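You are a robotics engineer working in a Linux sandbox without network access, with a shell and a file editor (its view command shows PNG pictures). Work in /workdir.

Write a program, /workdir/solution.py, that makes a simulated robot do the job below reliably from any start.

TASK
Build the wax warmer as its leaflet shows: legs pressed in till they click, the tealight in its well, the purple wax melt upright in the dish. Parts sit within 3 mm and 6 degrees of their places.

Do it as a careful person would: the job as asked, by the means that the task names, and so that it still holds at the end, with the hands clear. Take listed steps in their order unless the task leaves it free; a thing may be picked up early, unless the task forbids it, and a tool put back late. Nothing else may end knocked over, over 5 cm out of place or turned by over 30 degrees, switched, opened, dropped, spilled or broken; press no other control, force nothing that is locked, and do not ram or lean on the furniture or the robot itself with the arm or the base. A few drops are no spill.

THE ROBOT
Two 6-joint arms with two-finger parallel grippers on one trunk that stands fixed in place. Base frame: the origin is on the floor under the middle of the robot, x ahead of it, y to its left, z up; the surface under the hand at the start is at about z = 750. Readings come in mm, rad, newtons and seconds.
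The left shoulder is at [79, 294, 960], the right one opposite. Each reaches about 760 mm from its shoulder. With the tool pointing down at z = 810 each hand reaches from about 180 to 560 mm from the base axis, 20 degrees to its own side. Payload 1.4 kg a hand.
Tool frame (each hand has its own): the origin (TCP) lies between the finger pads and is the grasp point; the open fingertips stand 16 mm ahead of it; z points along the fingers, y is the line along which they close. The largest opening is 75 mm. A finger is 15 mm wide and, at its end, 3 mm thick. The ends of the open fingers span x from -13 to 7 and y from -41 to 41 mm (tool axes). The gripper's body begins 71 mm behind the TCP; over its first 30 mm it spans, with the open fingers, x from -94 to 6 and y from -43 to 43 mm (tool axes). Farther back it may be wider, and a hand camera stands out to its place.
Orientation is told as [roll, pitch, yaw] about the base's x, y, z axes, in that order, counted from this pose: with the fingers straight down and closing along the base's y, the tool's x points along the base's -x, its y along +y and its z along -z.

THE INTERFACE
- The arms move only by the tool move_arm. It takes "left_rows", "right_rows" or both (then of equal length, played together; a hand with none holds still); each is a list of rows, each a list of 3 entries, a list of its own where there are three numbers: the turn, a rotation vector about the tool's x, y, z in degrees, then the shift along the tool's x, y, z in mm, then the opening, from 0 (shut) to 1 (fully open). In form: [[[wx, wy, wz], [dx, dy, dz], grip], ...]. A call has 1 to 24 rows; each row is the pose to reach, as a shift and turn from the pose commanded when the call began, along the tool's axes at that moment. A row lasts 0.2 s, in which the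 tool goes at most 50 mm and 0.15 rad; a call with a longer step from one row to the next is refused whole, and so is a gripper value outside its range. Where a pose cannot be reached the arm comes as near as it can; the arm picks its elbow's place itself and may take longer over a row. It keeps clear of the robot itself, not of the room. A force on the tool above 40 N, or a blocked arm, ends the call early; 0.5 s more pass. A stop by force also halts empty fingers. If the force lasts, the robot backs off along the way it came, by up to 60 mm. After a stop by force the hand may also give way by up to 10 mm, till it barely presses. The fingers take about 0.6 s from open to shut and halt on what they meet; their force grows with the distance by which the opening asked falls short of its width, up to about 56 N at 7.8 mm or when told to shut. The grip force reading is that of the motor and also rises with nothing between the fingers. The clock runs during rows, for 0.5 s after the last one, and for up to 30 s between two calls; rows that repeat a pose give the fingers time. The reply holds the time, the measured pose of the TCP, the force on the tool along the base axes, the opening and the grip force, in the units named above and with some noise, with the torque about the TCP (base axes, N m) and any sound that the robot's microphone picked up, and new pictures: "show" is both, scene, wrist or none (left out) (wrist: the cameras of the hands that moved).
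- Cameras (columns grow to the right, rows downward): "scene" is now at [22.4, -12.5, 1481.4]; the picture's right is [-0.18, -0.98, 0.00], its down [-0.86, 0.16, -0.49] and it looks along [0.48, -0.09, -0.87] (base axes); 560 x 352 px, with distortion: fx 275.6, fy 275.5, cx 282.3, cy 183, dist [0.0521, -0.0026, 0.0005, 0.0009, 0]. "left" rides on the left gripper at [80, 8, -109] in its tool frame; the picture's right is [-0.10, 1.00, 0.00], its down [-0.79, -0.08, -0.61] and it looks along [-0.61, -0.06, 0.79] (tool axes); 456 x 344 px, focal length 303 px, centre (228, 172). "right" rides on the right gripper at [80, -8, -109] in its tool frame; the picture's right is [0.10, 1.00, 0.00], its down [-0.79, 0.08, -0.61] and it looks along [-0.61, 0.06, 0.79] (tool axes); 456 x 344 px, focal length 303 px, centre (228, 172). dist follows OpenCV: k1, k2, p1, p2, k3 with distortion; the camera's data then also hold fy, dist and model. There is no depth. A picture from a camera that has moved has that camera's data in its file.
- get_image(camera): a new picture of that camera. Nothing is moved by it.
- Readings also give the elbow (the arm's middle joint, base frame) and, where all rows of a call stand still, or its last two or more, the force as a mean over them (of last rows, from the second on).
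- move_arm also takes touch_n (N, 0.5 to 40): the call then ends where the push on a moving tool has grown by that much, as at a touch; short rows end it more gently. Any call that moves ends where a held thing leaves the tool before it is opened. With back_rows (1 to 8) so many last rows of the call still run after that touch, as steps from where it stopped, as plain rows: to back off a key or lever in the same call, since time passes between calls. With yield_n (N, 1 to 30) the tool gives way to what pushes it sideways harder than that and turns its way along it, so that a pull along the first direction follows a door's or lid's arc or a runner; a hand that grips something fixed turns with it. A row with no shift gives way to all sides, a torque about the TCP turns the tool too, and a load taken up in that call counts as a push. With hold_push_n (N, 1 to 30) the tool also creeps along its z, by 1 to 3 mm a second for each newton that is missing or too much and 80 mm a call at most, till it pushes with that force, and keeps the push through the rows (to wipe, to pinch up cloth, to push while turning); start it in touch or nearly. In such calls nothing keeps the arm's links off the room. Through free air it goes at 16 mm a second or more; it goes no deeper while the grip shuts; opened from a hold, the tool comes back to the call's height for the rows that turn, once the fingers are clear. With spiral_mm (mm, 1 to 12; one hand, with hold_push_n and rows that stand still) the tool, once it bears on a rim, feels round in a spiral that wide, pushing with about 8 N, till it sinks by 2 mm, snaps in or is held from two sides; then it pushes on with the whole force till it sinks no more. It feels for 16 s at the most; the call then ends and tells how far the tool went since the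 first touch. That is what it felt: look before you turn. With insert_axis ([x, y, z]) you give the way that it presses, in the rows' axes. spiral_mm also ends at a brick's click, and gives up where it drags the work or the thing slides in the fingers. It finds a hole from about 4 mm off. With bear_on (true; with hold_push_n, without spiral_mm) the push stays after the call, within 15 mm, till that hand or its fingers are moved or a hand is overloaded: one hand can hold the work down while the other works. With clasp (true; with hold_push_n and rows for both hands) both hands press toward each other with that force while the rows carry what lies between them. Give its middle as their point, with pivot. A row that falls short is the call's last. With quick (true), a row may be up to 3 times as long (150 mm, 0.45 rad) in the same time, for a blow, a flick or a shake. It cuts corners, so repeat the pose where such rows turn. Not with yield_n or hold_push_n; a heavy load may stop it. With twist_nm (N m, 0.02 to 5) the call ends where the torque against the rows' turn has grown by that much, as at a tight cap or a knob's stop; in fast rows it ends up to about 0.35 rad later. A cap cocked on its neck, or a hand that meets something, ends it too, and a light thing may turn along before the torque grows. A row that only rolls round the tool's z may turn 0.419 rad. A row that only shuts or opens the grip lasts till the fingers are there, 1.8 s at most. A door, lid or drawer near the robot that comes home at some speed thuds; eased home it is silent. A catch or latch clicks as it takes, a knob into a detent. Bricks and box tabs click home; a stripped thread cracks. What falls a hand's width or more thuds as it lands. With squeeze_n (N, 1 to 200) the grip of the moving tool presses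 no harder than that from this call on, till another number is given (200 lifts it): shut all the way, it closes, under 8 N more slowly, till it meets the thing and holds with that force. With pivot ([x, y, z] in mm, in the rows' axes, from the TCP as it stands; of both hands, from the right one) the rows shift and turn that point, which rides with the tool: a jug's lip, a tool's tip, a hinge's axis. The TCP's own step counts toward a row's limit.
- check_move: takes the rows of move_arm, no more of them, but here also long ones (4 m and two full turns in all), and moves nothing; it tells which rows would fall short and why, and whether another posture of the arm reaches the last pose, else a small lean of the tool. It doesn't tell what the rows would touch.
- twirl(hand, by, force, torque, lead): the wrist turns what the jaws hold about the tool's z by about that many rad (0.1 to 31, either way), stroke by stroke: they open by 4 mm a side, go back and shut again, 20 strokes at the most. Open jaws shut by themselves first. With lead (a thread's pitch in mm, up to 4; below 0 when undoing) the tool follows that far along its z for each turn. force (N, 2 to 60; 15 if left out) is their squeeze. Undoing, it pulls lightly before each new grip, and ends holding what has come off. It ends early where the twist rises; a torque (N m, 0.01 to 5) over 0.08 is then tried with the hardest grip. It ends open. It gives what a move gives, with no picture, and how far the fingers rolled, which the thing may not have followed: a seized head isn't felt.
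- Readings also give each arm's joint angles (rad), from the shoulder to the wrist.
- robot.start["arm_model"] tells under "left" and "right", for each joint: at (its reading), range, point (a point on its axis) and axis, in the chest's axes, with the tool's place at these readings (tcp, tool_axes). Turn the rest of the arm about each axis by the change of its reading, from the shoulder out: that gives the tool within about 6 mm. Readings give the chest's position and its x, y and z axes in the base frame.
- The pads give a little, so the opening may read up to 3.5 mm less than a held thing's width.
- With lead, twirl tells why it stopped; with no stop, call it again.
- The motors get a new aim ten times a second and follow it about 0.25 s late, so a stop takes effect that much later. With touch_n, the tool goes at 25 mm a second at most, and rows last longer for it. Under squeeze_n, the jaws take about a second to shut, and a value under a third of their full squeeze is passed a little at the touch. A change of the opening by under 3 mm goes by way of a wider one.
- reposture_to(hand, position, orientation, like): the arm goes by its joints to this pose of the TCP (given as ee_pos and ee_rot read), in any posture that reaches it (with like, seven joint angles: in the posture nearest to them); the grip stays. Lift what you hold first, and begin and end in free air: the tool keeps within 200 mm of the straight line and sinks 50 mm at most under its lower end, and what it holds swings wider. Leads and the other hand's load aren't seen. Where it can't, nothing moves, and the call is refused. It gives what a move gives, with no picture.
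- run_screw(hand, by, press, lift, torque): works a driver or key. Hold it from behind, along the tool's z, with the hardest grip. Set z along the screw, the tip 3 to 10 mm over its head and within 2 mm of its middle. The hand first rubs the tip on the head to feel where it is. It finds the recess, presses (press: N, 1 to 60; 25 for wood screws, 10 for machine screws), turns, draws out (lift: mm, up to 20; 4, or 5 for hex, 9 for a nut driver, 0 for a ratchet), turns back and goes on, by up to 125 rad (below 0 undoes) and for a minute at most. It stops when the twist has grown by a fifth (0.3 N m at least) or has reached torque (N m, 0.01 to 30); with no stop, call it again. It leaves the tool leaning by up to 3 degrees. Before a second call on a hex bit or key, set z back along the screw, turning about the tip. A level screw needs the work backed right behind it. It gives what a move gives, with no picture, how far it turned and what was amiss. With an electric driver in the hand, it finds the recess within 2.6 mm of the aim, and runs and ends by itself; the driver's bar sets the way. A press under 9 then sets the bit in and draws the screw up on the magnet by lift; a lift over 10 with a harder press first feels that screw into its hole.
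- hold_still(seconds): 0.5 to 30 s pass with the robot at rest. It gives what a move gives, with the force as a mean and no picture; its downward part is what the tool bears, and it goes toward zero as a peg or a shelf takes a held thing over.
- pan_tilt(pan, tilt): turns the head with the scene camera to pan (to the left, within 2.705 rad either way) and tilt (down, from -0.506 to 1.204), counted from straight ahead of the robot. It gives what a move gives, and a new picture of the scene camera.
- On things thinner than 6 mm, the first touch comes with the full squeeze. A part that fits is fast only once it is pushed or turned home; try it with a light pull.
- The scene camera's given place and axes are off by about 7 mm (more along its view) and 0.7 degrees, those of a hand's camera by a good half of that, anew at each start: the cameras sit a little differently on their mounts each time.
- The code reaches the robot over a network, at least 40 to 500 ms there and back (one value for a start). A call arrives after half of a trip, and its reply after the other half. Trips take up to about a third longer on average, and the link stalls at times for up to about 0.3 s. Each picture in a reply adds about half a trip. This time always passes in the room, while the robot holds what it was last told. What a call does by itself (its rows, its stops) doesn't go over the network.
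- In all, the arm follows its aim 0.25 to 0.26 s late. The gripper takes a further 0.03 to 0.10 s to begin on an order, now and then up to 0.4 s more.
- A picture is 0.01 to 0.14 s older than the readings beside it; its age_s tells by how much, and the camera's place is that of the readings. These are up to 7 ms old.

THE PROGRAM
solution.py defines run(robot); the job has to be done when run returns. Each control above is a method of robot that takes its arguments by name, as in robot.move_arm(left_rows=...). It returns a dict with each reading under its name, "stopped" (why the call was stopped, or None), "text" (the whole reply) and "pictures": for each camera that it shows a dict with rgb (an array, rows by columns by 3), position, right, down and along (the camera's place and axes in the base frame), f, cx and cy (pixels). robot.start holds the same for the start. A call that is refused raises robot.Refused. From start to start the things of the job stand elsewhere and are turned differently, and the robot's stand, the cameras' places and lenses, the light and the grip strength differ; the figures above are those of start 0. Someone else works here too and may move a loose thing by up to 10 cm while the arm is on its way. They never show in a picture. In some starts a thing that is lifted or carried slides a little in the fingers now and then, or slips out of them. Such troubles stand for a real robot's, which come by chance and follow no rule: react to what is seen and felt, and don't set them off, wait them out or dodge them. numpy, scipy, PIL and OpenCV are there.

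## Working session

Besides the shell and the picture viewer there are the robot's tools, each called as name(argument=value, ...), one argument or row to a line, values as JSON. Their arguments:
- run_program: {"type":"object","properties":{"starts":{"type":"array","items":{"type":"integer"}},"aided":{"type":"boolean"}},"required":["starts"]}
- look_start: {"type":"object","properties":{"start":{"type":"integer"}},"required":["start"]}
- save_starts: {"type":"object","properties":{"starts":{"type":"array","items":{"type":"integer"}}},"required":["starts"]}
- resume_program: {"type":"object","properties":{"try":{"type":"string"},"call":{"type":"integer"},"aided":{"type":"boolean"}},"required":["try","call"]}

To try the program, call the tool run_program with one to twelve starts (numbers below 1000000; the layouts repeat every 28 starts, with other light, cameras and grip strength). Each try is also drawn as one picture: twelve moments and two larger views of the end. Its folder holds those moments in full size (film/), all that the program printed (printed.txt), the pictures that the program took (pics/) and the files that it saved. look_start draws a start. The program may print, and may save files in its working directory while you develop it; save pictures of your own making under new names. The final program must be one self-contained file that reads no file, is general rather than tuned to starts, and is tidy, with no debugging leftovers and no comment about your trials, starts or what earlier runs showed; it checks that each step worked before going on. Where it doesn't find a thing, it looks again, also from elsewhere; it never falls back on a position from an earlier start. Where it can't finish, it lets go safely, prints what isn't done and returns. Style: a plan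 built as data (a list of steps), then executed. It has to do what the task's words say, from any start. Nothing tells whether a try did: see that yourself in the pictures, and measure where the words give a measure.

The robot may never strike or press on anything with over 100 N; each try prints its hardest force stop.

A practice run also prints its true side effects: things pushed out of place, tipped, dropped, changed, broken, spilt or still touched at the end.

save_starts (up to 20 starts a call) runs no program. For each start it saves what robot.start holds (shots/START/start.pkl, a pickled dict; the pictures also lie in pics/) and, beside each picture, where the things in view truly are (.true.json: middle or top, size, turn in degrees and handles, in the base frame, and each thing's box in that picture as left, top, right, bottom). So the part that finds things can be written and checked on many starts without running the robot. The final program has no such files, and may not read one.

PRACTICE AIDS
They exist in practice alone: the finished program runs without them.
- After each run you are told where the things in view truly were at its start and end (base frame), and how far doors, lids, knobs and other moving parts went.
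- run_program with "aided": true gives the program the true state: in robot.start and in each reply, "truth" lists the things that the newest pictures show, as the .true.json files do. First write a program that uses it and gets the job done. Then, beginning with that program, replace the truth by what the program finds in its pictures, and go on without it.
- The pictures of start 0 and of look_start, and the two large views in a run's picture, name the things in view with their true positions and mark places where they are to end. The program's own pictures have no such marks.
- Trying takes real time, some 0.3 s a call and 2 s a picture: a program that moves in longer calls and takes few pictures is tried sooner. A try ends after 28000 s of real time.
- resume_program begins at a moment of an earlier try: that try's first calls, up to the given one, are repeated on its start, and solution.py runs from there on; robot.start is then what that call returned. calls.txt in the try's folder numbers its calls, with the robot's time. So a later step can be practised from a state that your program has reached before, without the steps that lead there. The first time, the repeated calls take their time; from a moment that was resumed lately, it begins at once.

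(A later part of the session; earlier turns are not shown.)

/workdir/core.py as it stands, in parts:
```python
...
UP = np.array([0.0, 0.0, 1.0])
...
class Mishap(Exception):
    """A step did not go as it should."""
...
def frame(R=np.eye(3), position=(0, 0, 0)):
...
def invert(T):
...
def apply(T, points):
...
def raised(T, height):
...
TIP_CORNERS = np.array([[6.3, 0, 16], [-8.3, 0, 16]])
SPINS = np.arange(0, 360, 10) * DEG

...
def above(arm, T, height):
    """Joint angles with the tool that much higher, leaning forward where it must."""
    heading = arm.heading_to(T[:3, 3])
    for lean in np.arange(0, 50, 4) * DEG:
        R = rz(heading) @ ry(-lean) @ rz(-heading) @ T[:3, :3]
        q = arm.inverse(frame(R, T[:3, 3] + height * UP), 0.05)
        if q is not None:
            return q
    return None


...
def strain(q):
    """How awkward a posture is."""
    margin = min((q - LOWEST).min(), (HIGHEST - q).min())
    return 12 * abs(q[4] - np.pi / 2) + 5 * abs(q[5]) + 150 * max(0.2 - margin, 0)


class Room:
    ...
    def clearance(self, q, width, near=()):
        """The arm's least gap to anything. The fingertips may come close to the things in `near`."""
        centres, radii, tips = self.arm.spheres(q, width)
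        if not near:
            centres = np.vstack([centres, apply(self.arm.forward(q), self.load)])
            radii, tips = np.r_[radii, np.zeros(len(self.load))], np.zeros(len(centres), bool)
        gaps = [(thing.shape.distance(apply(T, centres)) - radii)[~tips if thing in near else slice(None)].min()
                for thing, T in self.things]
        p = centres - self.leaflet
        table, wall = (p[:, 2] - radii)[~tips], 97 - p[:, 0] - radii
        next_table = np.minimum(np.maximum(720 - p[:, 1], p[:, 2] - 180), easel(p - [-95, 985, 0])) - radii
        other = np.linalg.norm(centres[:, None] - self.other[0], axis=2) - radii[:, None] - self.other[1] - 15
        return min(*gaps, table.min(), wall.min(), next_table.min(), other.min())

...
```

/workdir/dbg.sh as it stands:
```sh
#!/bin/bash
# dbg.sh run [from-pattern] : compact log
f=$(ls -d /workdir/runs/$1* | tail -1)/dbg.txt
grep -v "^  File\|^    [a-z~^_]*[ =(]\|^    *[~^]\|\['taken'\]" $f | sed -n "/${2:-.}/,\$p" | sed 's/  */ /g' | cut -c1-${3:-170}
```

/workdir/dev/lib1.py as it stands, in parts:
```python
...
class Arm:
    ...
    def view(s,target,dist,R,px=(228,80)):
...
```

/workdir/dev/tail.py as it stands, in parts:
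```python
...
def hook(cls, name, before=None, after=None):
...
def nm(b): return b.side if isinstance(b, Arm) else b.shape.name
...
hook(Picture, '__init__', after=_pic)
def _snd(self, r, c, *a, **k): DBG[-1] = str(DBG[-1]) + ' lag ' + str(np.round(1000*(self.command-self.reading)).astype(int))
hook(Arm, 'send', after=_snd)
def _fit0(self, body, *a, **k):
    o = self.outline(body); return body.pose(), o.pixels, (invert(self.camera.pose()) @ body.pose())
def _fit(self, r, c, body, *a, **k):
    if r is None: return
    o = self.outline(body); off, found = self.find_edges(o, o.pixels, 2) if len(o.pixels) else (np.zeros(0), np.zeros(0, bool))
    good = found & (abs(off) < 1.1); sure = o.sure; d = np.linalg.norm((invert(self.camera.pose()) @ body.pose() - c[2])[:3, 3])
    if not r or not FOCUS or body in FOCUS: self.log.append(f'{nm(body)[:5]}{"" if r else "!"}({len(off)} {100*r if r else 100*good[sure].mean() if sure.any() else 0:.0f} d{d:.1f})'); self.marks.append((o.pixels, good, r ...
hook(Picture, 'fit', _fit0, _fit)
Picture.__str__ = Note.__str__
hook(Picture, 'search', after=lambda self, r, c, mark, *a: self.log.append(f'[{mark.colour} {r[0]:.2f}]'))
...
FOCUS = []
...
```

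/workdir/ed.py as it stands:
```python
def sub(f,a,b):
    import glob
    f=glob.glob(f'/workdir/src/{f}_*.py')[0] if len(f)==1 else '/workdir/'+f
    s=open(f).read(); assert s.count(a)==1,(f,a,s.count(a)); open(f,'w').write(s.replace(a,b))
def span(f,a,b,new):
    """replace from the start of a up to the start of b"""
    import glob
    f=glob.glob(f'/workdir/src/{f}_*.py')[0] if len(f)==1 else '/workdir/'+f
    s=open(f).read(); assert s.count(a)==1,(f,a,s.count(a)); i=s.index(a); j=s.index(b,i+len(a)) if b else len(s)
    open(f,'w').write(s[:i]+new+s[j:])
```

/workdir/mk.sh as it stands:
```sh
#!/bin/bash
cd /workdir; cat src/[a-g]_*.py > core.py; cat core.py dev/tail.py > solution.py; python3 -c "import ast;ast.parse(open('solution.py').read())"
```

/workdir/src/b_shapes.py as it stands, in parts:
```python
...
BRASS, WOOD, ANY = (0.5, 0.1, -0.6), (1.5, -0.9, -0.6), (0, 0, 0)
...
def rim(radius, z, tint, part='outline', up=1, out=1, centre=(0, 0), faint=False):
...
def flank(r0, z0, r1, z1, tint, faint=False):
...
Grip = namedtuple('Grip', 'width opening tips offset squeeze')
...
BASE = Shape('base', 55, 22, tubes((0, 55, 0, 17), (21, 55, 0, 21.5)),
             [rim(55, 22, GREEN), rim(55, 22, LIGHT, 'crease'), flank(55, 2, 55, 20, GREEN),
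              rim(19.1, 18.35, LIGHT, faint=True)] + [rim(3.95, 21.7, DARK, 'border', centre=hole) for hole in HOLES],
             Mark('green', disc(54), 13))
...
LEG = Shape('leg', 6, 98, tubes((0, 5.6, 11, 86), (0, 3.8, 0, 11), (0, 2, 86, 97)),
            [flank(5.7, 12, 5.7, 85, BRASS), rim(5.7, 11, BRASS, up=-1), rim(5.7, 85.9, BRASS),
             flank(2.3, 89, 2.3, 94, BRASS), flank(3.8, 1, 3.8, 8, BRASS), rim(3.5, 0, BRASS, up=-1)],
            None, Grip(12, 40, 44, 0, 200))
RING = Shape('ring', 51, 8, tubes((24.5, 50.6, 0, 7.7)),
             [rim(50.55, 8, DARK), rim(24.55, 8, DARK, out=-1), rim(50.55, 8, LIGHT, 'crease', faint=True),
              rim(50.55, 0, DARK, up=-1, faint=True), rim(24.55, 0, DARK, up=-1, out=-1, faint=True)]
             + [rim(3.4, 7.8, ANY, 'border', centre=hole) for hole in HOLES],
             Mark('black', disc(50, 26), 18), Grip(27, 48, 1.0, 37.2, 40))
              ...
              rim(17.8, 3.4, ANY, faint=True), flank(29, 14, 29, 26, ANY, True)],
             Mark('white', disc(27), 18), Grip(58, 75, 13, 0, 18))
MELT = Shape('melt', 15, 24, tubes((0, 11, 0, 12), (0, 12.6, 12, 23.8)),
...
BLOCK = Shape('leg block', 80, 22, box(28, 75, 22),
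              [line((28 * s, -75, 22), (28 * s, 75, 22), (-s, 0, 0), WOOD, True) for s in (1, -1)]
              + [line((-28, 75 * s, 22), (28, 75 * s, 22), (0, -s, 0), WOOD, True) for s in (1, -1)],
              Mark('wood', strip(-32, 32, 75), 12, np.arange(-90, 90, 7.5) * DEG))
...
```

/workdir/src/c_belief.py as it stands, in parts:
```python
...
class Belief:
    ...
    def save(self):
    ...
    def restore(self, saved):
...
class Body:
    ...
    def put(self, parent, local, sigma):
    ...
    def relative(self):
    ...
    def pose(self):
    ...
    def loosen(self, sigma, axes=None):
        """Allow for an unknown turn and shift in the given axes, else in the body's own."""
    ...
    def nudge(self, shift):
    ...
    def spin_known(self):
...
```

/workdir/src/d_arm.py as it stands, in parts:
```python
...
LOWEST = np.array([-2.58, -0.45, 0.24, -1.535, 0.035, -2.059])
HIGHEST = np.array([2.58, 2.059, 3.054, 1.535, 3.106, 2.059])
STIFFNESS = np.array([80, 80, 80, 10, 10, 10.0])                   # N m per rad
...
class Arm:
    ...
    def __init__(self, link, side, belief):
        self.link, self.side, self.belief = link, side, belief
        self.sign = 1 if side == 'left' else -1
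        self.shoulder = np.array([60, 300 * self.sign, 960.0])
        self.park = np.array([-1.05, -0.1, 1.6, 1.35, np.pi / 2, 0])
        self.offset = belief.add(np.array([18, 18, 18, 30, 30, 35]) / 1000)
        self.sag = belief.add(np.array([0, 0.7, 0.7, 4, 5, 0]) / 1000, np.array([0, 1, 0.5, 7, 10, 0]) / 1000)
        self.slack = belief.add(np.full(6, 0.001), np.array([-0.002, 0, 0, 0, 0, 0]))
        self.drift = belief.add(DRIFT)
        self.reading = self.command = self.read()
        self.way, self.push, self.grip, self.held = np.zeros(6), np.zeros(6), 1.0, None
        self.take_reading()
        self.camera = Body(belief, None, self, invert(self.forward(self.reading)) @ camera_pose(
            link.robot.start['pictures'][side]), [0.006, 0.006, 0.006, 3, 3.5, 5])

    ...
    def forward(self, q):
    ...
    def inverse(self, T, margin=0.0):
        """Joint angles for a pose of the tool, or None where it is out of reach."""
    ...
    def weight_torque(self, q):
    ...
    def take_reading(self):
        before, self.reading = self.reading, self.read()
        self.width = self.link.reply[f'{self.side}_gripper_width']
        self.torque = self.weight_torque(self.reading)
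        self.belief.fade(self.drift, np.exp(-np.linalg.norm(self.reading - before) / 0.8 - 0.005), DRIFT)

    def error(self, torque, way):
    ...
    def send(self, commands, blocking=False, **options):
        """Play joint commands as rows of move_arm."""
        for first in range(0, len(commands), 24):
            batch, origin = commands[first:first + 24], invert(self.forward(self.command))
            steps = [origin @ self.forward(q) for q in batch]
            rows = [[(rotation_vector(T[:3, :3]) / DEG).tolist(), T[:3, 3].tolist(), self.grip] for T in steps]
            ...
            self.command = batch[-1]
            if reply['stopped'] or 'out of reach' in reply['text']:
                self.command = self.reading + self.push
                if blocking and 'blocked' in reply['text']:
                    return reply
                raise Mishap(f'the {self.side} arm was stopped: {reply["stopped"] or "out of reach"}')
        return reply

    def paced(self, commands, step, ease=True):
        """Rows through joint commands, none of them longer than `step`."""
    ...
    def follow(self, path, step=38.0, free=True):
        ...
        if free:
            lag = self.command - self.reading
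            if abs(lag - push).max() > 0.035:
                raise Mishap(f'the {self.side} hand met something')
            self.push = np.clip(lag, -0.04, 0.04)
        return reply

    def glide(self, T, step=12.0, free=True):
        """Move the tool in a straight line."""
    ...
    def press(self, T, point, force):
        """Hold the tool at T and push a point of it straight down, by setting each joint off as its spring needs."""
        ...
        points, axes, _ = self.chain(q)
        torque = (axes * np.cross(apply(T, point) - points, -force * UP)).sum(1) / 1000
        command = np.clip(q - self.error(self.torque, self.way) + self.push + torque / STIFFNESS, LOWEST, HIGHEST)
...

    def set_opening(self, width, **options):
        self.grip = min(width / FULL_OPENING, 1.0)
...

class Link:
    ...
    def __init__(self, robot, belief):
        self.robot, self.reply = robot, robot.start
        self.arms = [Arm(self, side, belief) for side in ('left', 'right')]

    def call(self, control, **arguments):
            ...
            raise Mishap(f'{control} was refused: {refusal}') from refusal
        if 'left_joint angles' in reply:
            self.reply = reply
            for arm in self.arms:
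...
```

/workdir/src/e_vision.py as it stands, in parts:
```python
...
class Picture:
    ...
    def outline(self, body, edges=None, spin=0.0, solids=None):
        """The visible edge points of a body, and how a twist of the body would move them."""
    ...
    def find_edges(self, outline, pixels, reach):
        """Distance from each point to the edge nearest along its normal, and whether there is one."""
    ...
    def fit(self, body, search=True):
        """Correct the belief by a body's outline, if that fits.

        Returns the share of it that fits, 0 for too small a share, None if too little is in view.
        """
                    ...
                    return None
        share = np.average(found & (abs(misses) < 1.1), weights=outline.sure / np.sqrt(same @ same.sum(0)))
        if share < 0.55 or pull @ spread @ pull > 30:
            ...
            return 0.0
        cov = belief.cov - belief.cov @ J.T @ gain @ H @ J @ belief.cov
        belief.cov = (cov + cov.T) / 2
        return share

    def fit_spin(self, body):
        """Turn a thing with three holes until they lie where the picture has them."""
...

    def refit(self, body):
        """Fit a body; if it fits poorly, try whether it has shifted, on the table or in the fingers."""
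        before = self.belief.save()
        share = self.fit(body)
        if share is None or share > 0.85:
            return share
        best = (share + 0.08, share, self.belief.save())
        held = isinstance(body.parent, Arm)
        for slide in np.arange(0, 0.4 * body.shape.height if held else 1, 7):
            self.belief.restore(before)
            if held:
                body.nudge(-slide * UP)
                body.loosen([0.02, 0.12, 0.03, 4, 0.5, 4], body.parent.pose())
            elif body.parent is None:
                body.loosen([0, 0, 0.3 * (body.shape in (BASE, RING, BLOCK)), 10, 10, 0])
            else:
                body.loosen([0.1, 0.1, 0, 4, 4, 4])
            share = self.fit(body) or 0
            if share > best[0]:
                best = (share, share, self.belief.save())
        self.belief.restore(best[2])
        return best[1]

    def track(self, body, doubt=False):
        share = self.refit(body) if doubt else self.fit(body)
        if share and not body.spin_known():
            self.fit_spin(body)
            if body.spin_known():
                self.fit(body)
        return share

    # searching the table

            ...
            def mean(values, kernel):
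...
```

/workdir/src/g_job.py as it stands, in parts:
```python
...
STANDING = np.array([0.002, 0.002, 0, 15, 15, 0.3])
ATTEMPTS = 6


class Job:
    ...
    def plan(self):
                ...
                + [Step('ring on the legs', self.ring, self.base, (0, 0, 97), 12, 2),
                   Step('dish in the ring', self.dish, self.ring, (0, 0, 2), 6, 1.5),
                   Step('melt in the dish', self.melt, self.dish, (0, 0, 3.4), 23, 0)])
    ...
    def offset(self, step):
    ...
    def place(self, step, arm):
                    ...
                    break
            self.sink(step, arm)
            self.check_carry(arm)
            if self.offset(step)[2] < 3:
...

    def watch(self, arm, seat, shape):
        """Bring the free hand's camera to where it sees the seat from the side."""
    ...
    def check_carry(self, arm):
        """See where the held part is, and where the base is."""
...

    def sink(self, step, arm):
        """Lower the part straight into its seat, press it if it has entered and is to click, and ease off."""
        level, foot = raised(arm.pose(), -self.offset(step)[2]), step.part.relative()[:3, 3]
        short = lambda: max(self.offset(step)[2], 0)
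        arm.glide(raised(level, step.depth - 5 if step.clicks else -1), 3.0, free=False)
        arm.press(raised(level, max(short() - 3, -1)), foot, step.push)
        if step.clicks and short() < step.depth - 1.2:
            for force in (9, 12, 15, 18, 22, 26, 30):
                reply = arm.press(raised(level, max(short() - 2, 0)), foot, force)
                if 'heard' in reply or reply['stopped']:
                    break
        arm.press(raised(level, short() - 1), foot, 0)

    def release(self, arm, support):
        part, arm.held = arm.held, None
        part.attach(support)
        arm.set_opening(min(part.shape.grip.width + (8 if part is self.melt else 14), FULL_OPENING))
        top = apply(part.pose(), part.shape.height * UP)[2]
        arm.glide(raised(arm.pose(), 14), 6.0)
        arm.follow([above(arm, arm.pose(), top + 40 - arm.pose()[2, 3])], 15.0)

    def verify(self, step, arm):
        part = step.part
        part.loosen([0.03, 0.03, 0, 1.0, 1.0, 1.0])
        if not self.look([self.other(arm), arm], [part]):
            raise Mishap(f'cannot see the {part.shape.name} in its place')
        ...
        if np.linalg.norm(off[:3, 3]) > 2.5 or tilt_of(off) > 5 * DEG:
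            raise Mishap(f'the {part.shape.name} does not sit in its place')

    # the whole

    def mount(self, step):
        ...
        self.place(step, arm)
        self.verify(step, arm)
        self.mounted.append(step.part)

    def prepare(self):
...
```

View /workdir/v/a.png

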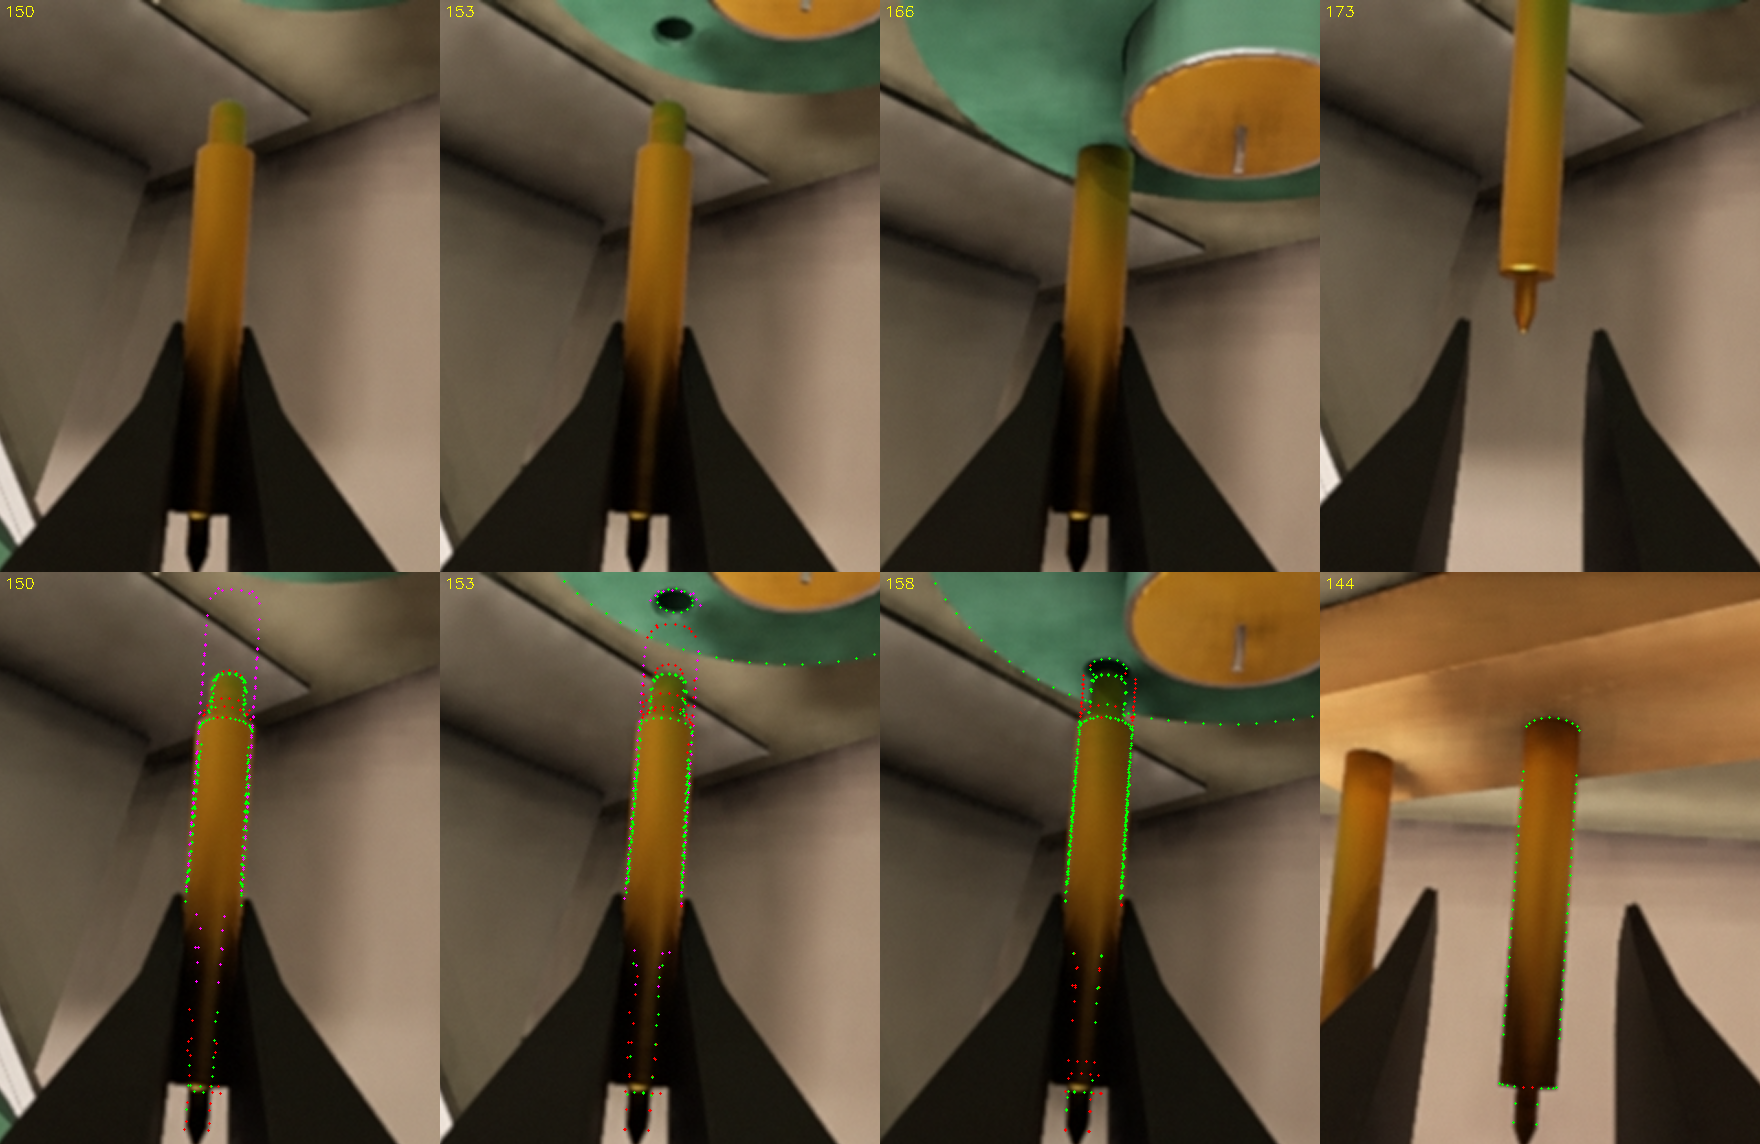

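```bash
cd /workdir && python3 - <<'E'
from ed import *
sub('b', """rim(5.7, 11, BRASS, up=-1), rim(5.7, 85.9, BRASS),
             flank(2.3, 89, 2.3, 94, BRASS),""", """rim(5.7, 11, BRASS, up=-1), rim(5.7, 85.9, ANY),
             flank(2.3, 89, 2.3, 94, ANY),""")
sub('b', "Grip(58, 75, 13, 0, 18)", "Grip(58, 75, 14.5, 0, 18)")
sub('e', "Returns the share of it that fits, 0 for too small a share, None if too little is in view.",
 "Returns how much speaks for it: 0 if it does not fit, None if too little of it is in view.")
span('e', "        share = np.average(found", "        cov = belief.cov - ", """        votes, fitting = outline.sure / np.sqrt(same @ same.sum(0)), found & (abs(misses) < 1.1)
        if votes @ fitting < 0.55 * votes.sum() or pull @ spread @ pull > 30:
            belief.mean = prior
            return 0.0
""")
sub('e', """        belief.cov = (cov + cov.T) / 2
        return share""", """        belief.cov = (cov + cov.T) / 2
        return votes @ (2.0 * fitting - 1)""")
span('e', "    def refit(self, body):", "    # searching the table", '''    def refit(self, body):
        """Fit a body, and try whether it fits better as if it had shifted, on the table or in the fingers."""
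        before = self.belief.save()
        merit = self.fit(body)
        if merit is None:
            return None
        best = (1.15 * merit + 1, merit, self.belief.save())
        held = isinstance(body.parent, Arm)
        for slide in np.arange(0, 0.4 * body.shape.height if held else 1, 7):
            self.belief.restore(before)
            if held:
                body.nudge(-slide * UP)
                body.loosen([0.02, 0.12, 0.03, 4, 0.5, 4], body.parent.pose())
            elif body.parent is None:
                body.loosen([0, 0, 0.3 * (body.shape in (BASE, RING, BLOCK)), 10, 10, 0])
            else:
                body.loosen([0.1, 0.1, 0, 4, 4, 4])
            merit = self.fit(body) or 0
            if merit > best[0]:
                best = (merit, merit, self.belief.save())
        self.belief.restore(best[2])
        return best[1]

    def track(self, body, doubt=False):
        merit = self.refit(body) if doubt else self.fit(body)
        if merit and not body.spin_known():
            self.fit_spin(body)
            if body.spin_known():
                self.fit(body)
        return merit

''')
sub('d', """            if abs(lag - push).max() > 0.035:
                raise Mishap(f'the {self.side} hand met something')
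            self.push = np.clip(lag, -0.04, 0.04)""", """            if np.linalg.norm((self.forward(self.reading + push) - self.forward(self.command))[:3, 3]) > 13:
                raise Mishap(f'the {self.side} hand met something')
            self.push = np.clip(lag, -0.025, 0.025)""")
sub('d', "        self.way, self.push, self.grip, self.held = np.zeros(6), np.zeros(6), 1.0, None\n",
 "        self.way, self.push, self.load = np.zeros((3, 6))\n        self.grip, self.held = 1.0, None\n")
sub('d', "self.torque = self.weight_torque(self.reading)", "self.torque = self.weight_torque(self.reading) + self.load")
span('d', "        torque = (axes * np.cross(apply(T, point)", "    def set_opening", """        self.load = (axes * np.cross(apply(T, point) - points, force * UP)).sum(1) / 1000
        command = q - self.error(self.weight_torque(q) + self.load, self.way) + self.push - self.load / STIFFNESS
        return self.send(self.paced([np.clip(command, LOWEST, HIGHEST)], 12.0, ease=False), blocking=True)

""")
span('d', "            if reply['stopped'] or 'out of reach'", "        return reply\n\n    def paced", """            if reply['stopped'] or 'out of reach' in reply['text']:
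                self.command, self.load = self.reading + self.push, np.zeros(6)
                self.take_reading()
                if not (blocking and 'blocked' in reply['text']):
                    raise Mishap(f'the {self.side} arm was {reply["stopped"] or "out of reach"}')
                break
""")
sub('d', "self.robot, self.reply = robot, robot.start\n", "self.robot, self.reply, self.clicks = robot, robot.start, 0\n")
sub('d', """        if 'left_joint angles' in reply:
""", """        self.clicks += any(sound in reply.get('heard', '') for sound in ('snap', 'click'))
        if 'left_joint angles' in reply:
""")
sub('f', "p[:, 2] - 180)", "p[:, 2] - 130)")
sub('f', """        q = arm.inverse(frame(R, T[:3, 3] + height * UP), 0.05)
        if q is not None:
            return q
    return None""", """        q = arm.inverse(frame(R, T[:3, 3] + height * UP), 0.05)
        if q is not None and q[2] > STRETCHED - 0.15:
            return q
    return None""")
sub('f', "SPINS = np", "STRETCHED = 0.85                                     # below this the elbow follows small moves poorly\nSPINS = np")
sub('f', "150 * max(0.2 - margin, 0)", "150 * max(0.2 - margin, 0) + 60 * max(STRETCHED - q[2], 0)")
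sub('g', "(0, 0, 2), 6, 1.5)", "(0, 0, -6), 14, 1.5)")
span('g', "            self.sink(step, arm)\n", "    def watch(self", """            if self.sink(step, arm):
                return self.release(arm, step.support)
        raise Mishap(f'the {part.shape.name} does not go into its place')

""")
span('g', "    def sink(self, step, arm):", "    def release(self", '''    def sink(self, step, arm):
        """Lower the part straight into its seat, push it lightly, and tell whether it is home."""
        level, foot = raised(arm.pose(), -self.offset(step)[2]), step.part.relative()[:3, 3]
        short = lambda: max(self.offset(step)[2], 0)
        clicks = self.link.clicks
        arm.glide(raised(level, step.depth - 5 if step.clicks else -1), 3.0, free=False)
        arm.press(raised(level, max(short() - 3, -1)), foot, step.push)
        for force in PRESSES if step.clicks else ():
            if self.link.clicks > clicks or (force > 12 and short() > step.depth - 2):
                break
            if arm.press(raised(level, max(short() - 2, 0)), foot, force)['stopped']:
                break
        arm.press(raised(level, short() - 1), foot, 0)
        if self.link.clicks > clicks and step.clicks:
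            self.mounted.append(step.part)
            return True
        self.check_carry(arm)
        return short() < 3 and not step.clicks

''')
sub('g', "ATTEMPTS = 6\n", "PRESSES = (9, 12, 15, 18, 22, 26, 30)\nATTEMPTS = 6\n")
sub('g', """        self.verify(step, arm)
        self.mounted.append(step.part)
""", """        self.verify(step, arm)
""")
sub('g', """        part.loosen([0.03, 0.03, 0, 1.0, 1.0, 1.0])
        if not self.look""", """        if part in self.mounted:
            part.put(self.base, frame(position=step.seat), [0.01, 0.01, 0, 0.3, 0.3, 0.3])
            return
        part.loosen([0.03, 0.03, 0, 1.0, 1.0, 1.0])
        if not self.look""")
sub('g', """            raise Mishap(f'the {part.shape.name} does not sit in its place')
""", """            raise Mishap(f'the {part.shape.name} does not sit in its place')
        self.mounted.append(part)
""")
sub('dev/tail.py', """{100*r if r else 100*good[sure].mean() if sure.any() else 0:.0f}""", """{100*good[sure].mean() if sure.any() else 0:.0f}""")
span('dev/tail.py', "def _fit0(", "Picture.__str__", """INR = [0]
def _fit0(self, body, *a, **k):
    return invert(self.camera.pose()) @ body.pose()
def _fit(self, r, c, body, *a, **k):
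    if r is None or INR[0]: return
    o = self.outline(body); off, found = self.find_edges(o, o.pixels, 2) if len(o.pixels) else (np.zeros(0), np.zeros(0, bool))
    good = found & (abs(off) < 1.1); sure = o.sure; d = np.linalg.norm((invert(self.camera.pose()) @ body.pose() - c)[:3, 3])
    if not FOCUS or body in FOCUS: self.log.append(f'{nm(body)[:5]}{"" if r else "!"}({len(off)} {100*good[sure].mean() if sure.any() else 0:.0f} d{d:.1f})'); self.marks.append((o.pixels, good, r))
hook(Picture, 'fit', _fit0, _fit)
def _rf0(self, body): INR[0] = 1; return _fit0(self, body)
def _rf(self, r, c, body): INR[0] = 0; _fit(self, r, c, body)
hook(Picture, 'refit', _rf0, _rf)
""")
sub('dev/tail.py', "' lag ' + str(np.round(1000*(self.command-self.reading)).astype(int))", "(' lag ' + str(np.round(1000*(self.command-self.reading)).astype(int)) if abs(self.command-self.reading).max() > 0.025 else '')")
E
./mk.sh
```

```text
(no output)
```

run_program(
  starts=[1,2,4,5],
  aided=true,
)

```text
start 1: the program ran to its end; ended at 816 s after 408 calls; force stops 0; side effects: none; picture: runs/020_start1/film.png
truly, at the start (base frame, mm): warmer base middle [519.0, -101.0, 761.0], turned 72.0 degrees; beeswax tealight middle [343.0, -426.0, 758.0], turned -101.0 degrees; dish ring middle [365.0, 86.0, 768.0], turned -39.0 degrees; warmer dish middle [325.0, -329.0, 763.0], turned -123.0 degrees; wax melt middle [343.0, -211.0, 762.0], turned 40.0 degrees; warmer leg middle [487.0, 112.0, 810.0], turned 115.0 degrees; warmer leg middle [508.0, 66.0, 810.0], turned 115.0 degrees; warmer leg middle [530.0, 21.0, 810.0], turned 115.0 degrees; wick pin middle [229.0, 471.0, 807.0], turned 90.0 degrees; pin block middle [230.0, 470.0, 767.0], turned -90.0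 degrees; ball mould leaflet middle [439.0, 610.0, 883.0], turned -90.0 degrees; wax warmer leaflet middle [535.0, -400.0, 883.0], turned -90.0 degrees; ring rest middle [365.0, 86.0, 757.0], turned -59.0 degrees; leg block middle [508.0, 66.0, 761.0], turned -65.0 degrees
truly, at the end (base frame, mm): warmer base middle [519.0, -101.0, 761.0], turned 72.0 degrees; beeswax tealight middle [519.0, -102.0, 775.0], turned -50.0 degrees; dish ring middle [519.0, -102.0, 851.0], turned -48.0 degrees; warmer dish middle [519.0, -102.0, 854.0], turned -73.0 degrees; wax melt middle [519.0, -103.0, 858.0], turned -30.0 degrees; warmer leg middle [549.0, -73.0, 810.0], turned 103.0 degrees; warmer leg middle [527.0, -141.0, 810.0], turned 92.0 degrees; warmer leg middle [480.0, -88.0, 810.0], turned 102.0 degrees; leg block middle [507.0, 67.0, 761.0], turned -64.0 degrees; wick pin middle [229.0, 471.0, 807.0], turned 90.0 degrees; ring rest middle [364.0, 87.0, 757.0], turned -58.0 degrees; wax warmer leaflet middle [535.0, -400.0, 883.0], turned -90.0 degrees; pin block middle [230.0, 470.0, 767.0], turned -90.0 degrees; ball mould leaflet middle [439.0, 610.0, 883.0], turned -90.0 degrees
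the left hand met something; trying again
the left hand met something; trying again
the left hand met something; trying again
the left hand met something; trying again
hap(f'the {self.side} hand met something')
<run_path>.Mishap: the left hand met something

start 2: the program ran to its end; ended at 806 s after 440 calls; force stops 0; side effects: none; picture: runs/020_start2/film.png
truly, at the start (base frame, mm): warmer base middle [499.0, -111.0, 761.0], turned -84.0 degrees; beeswax tealight middle [378.0, -421.0, 758.0], turned 140.0 degrees; dish ring middle [379.0, 64.0, 768.0], turned -76.0 degrees; warmer dish middle [342.0, -56.0, 763.0], turned 126.0 degrees; wax melt middle [382.0, -153.0, 762.0], turned -74.0 degrees; warmer leg middle [508.0, 145.0, 810.0], turned 117.0 degrees; warmer leg middle [531.0, 101.0, 810.0], turned 117.0 degrees; warmer leg middle [555.0, 57.0, 810.0], turned 117.0 degrees; ring rest middle [379.0, 64.0, 757.0], turned -96.0 degrees; leg block middle [531.0, 101.0, 761.0], turned -63.0 degrees; wax warmer leaflet middle [544.0, -410.0, 883.0], turned -90.0 degrees; pin block middle [230.0, 470.0, 767.0], turned -90.0 degrees
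truly, at the end (base frame, mm): warmer base middle [498.0, -111.0, 761.0], turned -84.0 degrees; beeswax tealight middle [498.0, -111.0, 775.0], turned -175.0 degrees; dish ring middle [499.0, -111.0, 851.0], turned -84.0 degrees; warmer dish middle [499.0, -112.0, 854.0], turned 91.0 degrees; wax melt middle [500.0, -113.0, 858.0], turned -128.0 degrees; warmer leg middle [539.0, -107.0, 810.0], turned 109.0 degrees; warmer leg middle [481.0, -148.0, 810.0], turned 88.0 degrees; warmer leg middle [474.0, -77.0, 810.0], turned 97.0 degrees; wick pin middle [229.0, 471.0, 807.0], turned 90.0 degrees; pin block middle [230.0, 470.0, 767.0], turned -90.0 degrees; ball mould leaflet middle [439.0, 610.0, 883.0], turned -90.0 degrees; wax warmer leaflet middle [544.0, -410.0, 883.0], turned -90.0 degrees; mould tube middle [262.0, -877.0, 809.0], turned 90.0 degrees; mould tube middle [318.0, -877.0, 809.0], turned 90.0 degrees
the right arm was stopped in row 9 (right hand): the held thing left the tool; the commanded pose is now the measured one; trying again

start 4: the program ran to its end; ended at 684 s after 341 calls; force stops 0; side effects: none; picture: runs/020_start4/film.png
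truly, at the start (base frame, mm): warmer base middle [496.0, -43.0, 761.0], turned -55.0 degrees; beeswax tealight middle [296.0, -179.0, 758.0], turned -114.0 degrees; dish ring middle [279.0, 126.0, 768.0], turned -96.0 degrees; warmer dish middle [317.0, -94.0, 763.0], turned -114.0 degrees; wax melt middle [323.0, -295.0, 762.0], turned -177.0 degrees; warmer leg middle [472.0, 196.0, 810.0], turned 102.0 degrees; warmer leg middle [483.0, 147.0, 810.0], turned 102.0 degrees; warmer leg middle [493.0, 98.0, 810.0], turned 102.0 degrees; pin block middle [180.0, 520.0, 767.0], turned -90.0 degrees; ball mould leaflet middle [388.0, 660.0, 883.0], turned -90.0 degrees; clamp ring middle [50.0, 535.0, 767.0], turned 90.0 degrees; wax warmer leaflet middle [494.0, -360.0, 883.0], turned -90.0 degrees; ring rest middle [279.0, 126.0, 757.0], turned -116.0 degrees; leg block middle [483.0, 147.0, 761.0], turned -78.0 degrees
truly, at the end (base frame, mm): warmer base middle [496.0, -43.0, 761.0], turned -55.0 degrees; beeswax tealight middle [496.0, -42.0, 775.0], turned -91.0 degrees; dish ring middle [434.0, 111.0, 768.0], turned -80.0 degrees; warmer dish middle [317.0, -94.0, 763.0], turned -114.0 degrees; wax melt middle [323.0, -295.0, 762.0], turned -177.0 degrees; warmer leg middle [459.0, -26.0, 810.0], turned 85.0 degrees; warmer leg middle [499.0, -84.0, 810.0], turned 114.0 degrees; warmer leg middle [529.0, -20.0, 810.0], turned 64.0 degrees; wick pin middle [179.0, 521.0, 807.0], turned 90.0 degrees; pin block middle [180.0, 520.0, 767.0], turned -90.0 degrees; ball mould leaflet middle [388.0, 660.0, 883.0], turned -90.0 degrees; mould tube middle [212.0, -827.0, 809.0], turned 90.0 degrees; mould tube middle [268.0, -827.0, 809.0], turned 90.0 degrees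; wax warmer leaflet middle [494.0, -360.0, 883.0], turned -90.0 degrees; mould tube middle [268.0, -883.0, 809.0], turned 90.0 degrees; tube block middle [240.0, -855.0, 761.0], turned -90.0 degrees
the left arm was stopped in row 12 (left hand): the held thing left the tool; the commanded pose is now the measured one; trying again
the ring is not where it was; trying again
the ring is not where it was; trying again
the left hand met something; trying again
the ring is not where it was; trying again
 {thing.shape.name} is not where it was')
<run_path>.Mishap: the ring is not where it was

start 5: the program ran to its end; ended at 635 s after 332 calls; force stops 0; side effects: ww leg0 is still touched; picture: runs/020_start5/film.png
truly, at the start (base frame, mm): warmer base middle [477.0, -95.0, 761.0], turned -113.0 degrees; beeswax tealight middle [361.0, -135.0, 758.0], turned 104.0 degrees; dish ring middle [368.0, 95.0, 768.0], turned -79.0 degrees; warmer dish middle [366.0, -313.0, 763.0], turned 11.0 degrees; wax melt middle [554.0, 58.0, 762.0], turned 133.0 degrees; warmer leg middle [479.0, 154.0, 810.0], turned 87.0 degrees; warmer leg middle [476.0, 104.0, 810.0], turned 87.0 degrees; warmer leg middle [474.0, 54.0, 810.0], turned 87.0 degrees; ring rest middle [368.0, 95.0, 757.0], turned -99.0 degrees; leg block middle [476.0, 104.0, 761.0], turned -93.0 degrees; wax warmer leaflet middle [525.0, -405.0, 883.0], turned -91.0 degrees; wick pin middle [229.0, 471.0, 807.0], turned 90.0 degrees; pin block middle [230.0, 470.0, 767.0], turned -90.0 degrees
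truly, at the end (base frame, mm): warmer base middle [474.0, -96.0, 761.0], turned -109.0 degrees; beeswax tealight middle [474.0, -97.0, 775.0], turned 105.0 degrees; dish ring middle [368.0, 95.0, 768.0], turned -79.0 degrees; warmer dish middle [366.0, -313.0, 763.0], turned 11.0 degrees; wax melt middle [554.0, 58.0, 762.0], turned 133.0 degrees; warmer leg middle [431.0, -110.0, 865.0], turned 60.0 degrees; warmer leg middle [466.0, -56.0, 810.0], turned 62.0 degrees; warmer leg middle [512.0, -109.0, 810.0], turned 41.0 degrees; ring rest middle [368.0, 95.0, 757.0], turned -99.0 degrees; leg block middle [475.0, 105.0, 761.0], turned -92.0 degrees; wax warmer leaflet middle [525.0, -405.0, 883.0], turned -91.0 degrees
the right hand met something; trying again
the right hand met something; trying again
the left hand met something; trying again
the left hand met something; trying again
the right arm was out of reach; trying again
the right arm was out of reach; trying again
the right arm was out of reach; trying again
 {reply["stopped"] or "out of reach"}')
<run_path>.Mishap: the right arm was out of reach
```

```bash
cd /workdir; for s in 1 4 5; do echo == $s; ./dbg.sh 020_start$s . 150 | grep -B4 "MISHAP" | grep -v "^--" | head -64; done
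```

```text
== 1
verify cpu 65
survey cpu 65
 #199 l n15 p [ 250.7 129.4 1060.6] F [0 0 0] w 26.1 lag [-21 -29 56 -50 -10 -27]
 #200 l n21 p [ 169.6 525. 1068.4] F [ 0 -1 -2] w 26.1 lag [ -6 12 51 -56 -27 -5]
MISHAP the left hand met something
verify cpu 77
survey cpu 77
 #249 l n9 p [ 269.3 150.9 1059.2] F [ 0 0 -1] w 75.0 lag [-13 -28 45 -44 -5 -12]
 #250 l n20 p [ 167.9 523.2 1064.3] F [0 0 1] w 75.0 lag [ -6 20 40 -49 -24 -5]
MISHAP the left hand met something
 = off [ 0.8 -0.7 1. ] tilt 0.2 yaw 0.0
survey cpu 97
 #305 l n8 p [ 263.2 147.4 1057.6] F [1 0 1] w 75.0 lag [-12 -25 36 -40 -7 -12]
 #306 l n21 p [ 167.8 522.2 1063.9] F [ 0 -1 -1] w 75.0 lag [ -7 20 36 -52 -27 -9]
MISHAP the left hand met something
 = off [ 0.2 -0.7 0.3] tilt 0.3
survey cpu 117
 #355 l n10 p [ 258.7 138.8 1055.7] F [0 0 0] w 75.0 lag [-24 -34 49 -45 -11 -25]
 #356 l n21 p [ 168.8 525.1 1068.8] F [-1 -1 -1] w 75.0 lag [-12 18 46 -54 -29 -11]
MISHAP the left hand met something
 pic #406 r melt(60 98 d0.7)
 = off [-1.1 -0.1 1.8] tilt 1.4
 #407 l n16 p [ 310. 239.1 1061. ] F [0 1 1] w 75.0 lag [-24 -22 52 -50 -18 -18]
 #408 l n16 p [ 168.1 524.5 1067.3] F [-1 0 -1] w 75.0 lag [ -7 22 40 -53 -26 -8]
MISHAP the left hand met something
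== 4
 #266 l n2 p [295.8 154.4 783.6] F [1 0 0] w 26.7 
 #267 l n5 p [294.1 156.5 814.7] F [ 0 0 -2] w 26.7 
place cpu 85
 #268 l n20 p [ 467.5 18.2 1018.1] F [0 0 0] w 0.0 stopped in row 12 (left hand): the held thing left the tool; the commanded pose is now the measured
MISHAP the left arm was stopped in row 12 (left hand): the held thing left the tool; the commanded pose is now the measured one
 #282 l n10 p [410. 129.6 852.8] F [0 0 1] w 14.0 
 pic #284 l ring!(141 30 d0.0)
 #285 l n9 p [ 299.9 179. 1064.2] F [2 0 0] w 14.0 lag [ -4 -12 11 -29 -12 7]
 #286 l n18 p [ 200.7 532.9 1065.2] F [1 1 1] w 14.0 lag [ -4 -11 53 -33 -20 10]
MISHAP the ring is not where it was
 #297 l n11 p [407.9 132.6 847. ] F [0 0 0] w 14.0 
 pic #299 l ring!(136 33 d0.0)
 #300 l n10 p [ 298.9 180.5 1063.8] F [ 0 0 -1] w 14.0 lag [ -7 -10 7 -27 -12 4]
 #301 l n18 p [ 199.2 534.5 1065.6] F [1 0 1] w 14.0 lag [ 3 -10 49 -31 -14 12]
MISHAP the ring is not where it was
 pic #311 l ring!(97 40 d0.0) [black 0.59]
inspect cpu 97
inspect cpu 97
 #312 l n11 p [405.5 130.1 847.5] F [ 1 -1 0] w 14.0 
MISHAP the left hand met something
 #322 l n3 p [403.9 124.2 850.2] F [-1 0 1] w 14.0 
 pic #324 l ring!(131 14 d0.0)
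 #325 l n9 p [ 297.9 177.5 1064.4] F [1 0 0] w 14.0 lag [ 1 -8 8 -28 -8 9]
 #326 l n18 p [ 199.1 534.6 1065.4] F [0 1 1] w 14.0 lag [ 0 -10 53 -34 -22 15]
MISHAP the ring is not where it was
 #337 l n11 p [406.5 129.1 848.8] F [0 0 0] w 14.0 
 pic #339 l ring!(133 19 d0.0)
 #340 l n10 p [ 301. 178.6 1063.8] F [ 0 0 -1] w 14.0 
 #341 l n18 p [ 201.7 533.8 1064.6] F [ 0 0 -1] w 14.0 lag [ -2 -9 48 -27 -18 13]
MISHAP the ring is not where it was
== 5
 #187 r n3 p [467.3 -57.1 833.3] F [ 0 1 -4] w 10.7 lag [ -3 -25 -18 -2 10 -4]
 #188 r n5 p [466.7 -56.3 831.8] F [ 0 1 -3] w 10.7 lag [ -3 -16 -7 -28 5 -5]
 #189 r n6 p [469.6 -54.9 834.8] F [-2 0 0] w 10.7 lag [ -3 -17 -3 -36 8 -5]
 #190 r n5 p [478.4 -51.9 846.3] F [-1 0 0] w 10.7 
MISHAP the right hand met something
 #191 r n9 p [485.6 -50.3 929.2] F [ 1 1 -2] w 10.7 
MISHAP the right hand met something
 pic #325 r base(79 99 d0.1) leg!(21 10 d0.0)
 = off [-3.1 4.9 8.6] tilt 0.7 in hand [15.2 -0.3 62.2] -19.8
 #326 l n2 p [ 435.1 -133.4 838.5] F [0 0 0] w 10.7 lag [ -1 -63 45 -35 -2 -5]
 #327 l n3 p [ 429.8 -126. 830.4] F [ 2 -1 3] w 10.6 lag [ -2 -52 19 -46 -7 -7]
MISHAP the left hand met something
 #328 l n7 p [ 422.6 -118.8 882.7] F [0 0 0] w 10.6 lag [ -3 -66 17 -50 -3 -5]
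MISHAP the left hand met something
survey cpu 97
 #329 r n14 p [ 325.4 -185.3 1001. ] F [ 0 0 -1] w 75.1 ['right hand out of reach, approached as far as the arm can: row 5 (row 5: the arm would meet 
MISHAP the right arm was out of reach
survey cpu 99
 #330 r n11 p [ 325.4 -185.3 1001. ] F [0 0 0] w 75.1 ['right hand out of reach, approached as far as the arm can: row 1 (row 1: the arm would meet th
MISHAP the right arm was out of reach
survey cpu 100
 #331 r n11 p [ 324.9 -185.4 1001.3] F [-1 -1 -1] w 75.1 ['right hand out of reach, approached as far as the arm can: row 1 (row 1: the arm would meet
MISHAP the right arm was out of reach
survey cpu 101
 #332 r n11 p [ 325. -185.5 1001.4] F [0 0 0] w 75.1 ['right hand out of reach, approached as far as the arm can: row 1 (row 1: the arm would meet the
MISHAP the right arm was out of reach
```

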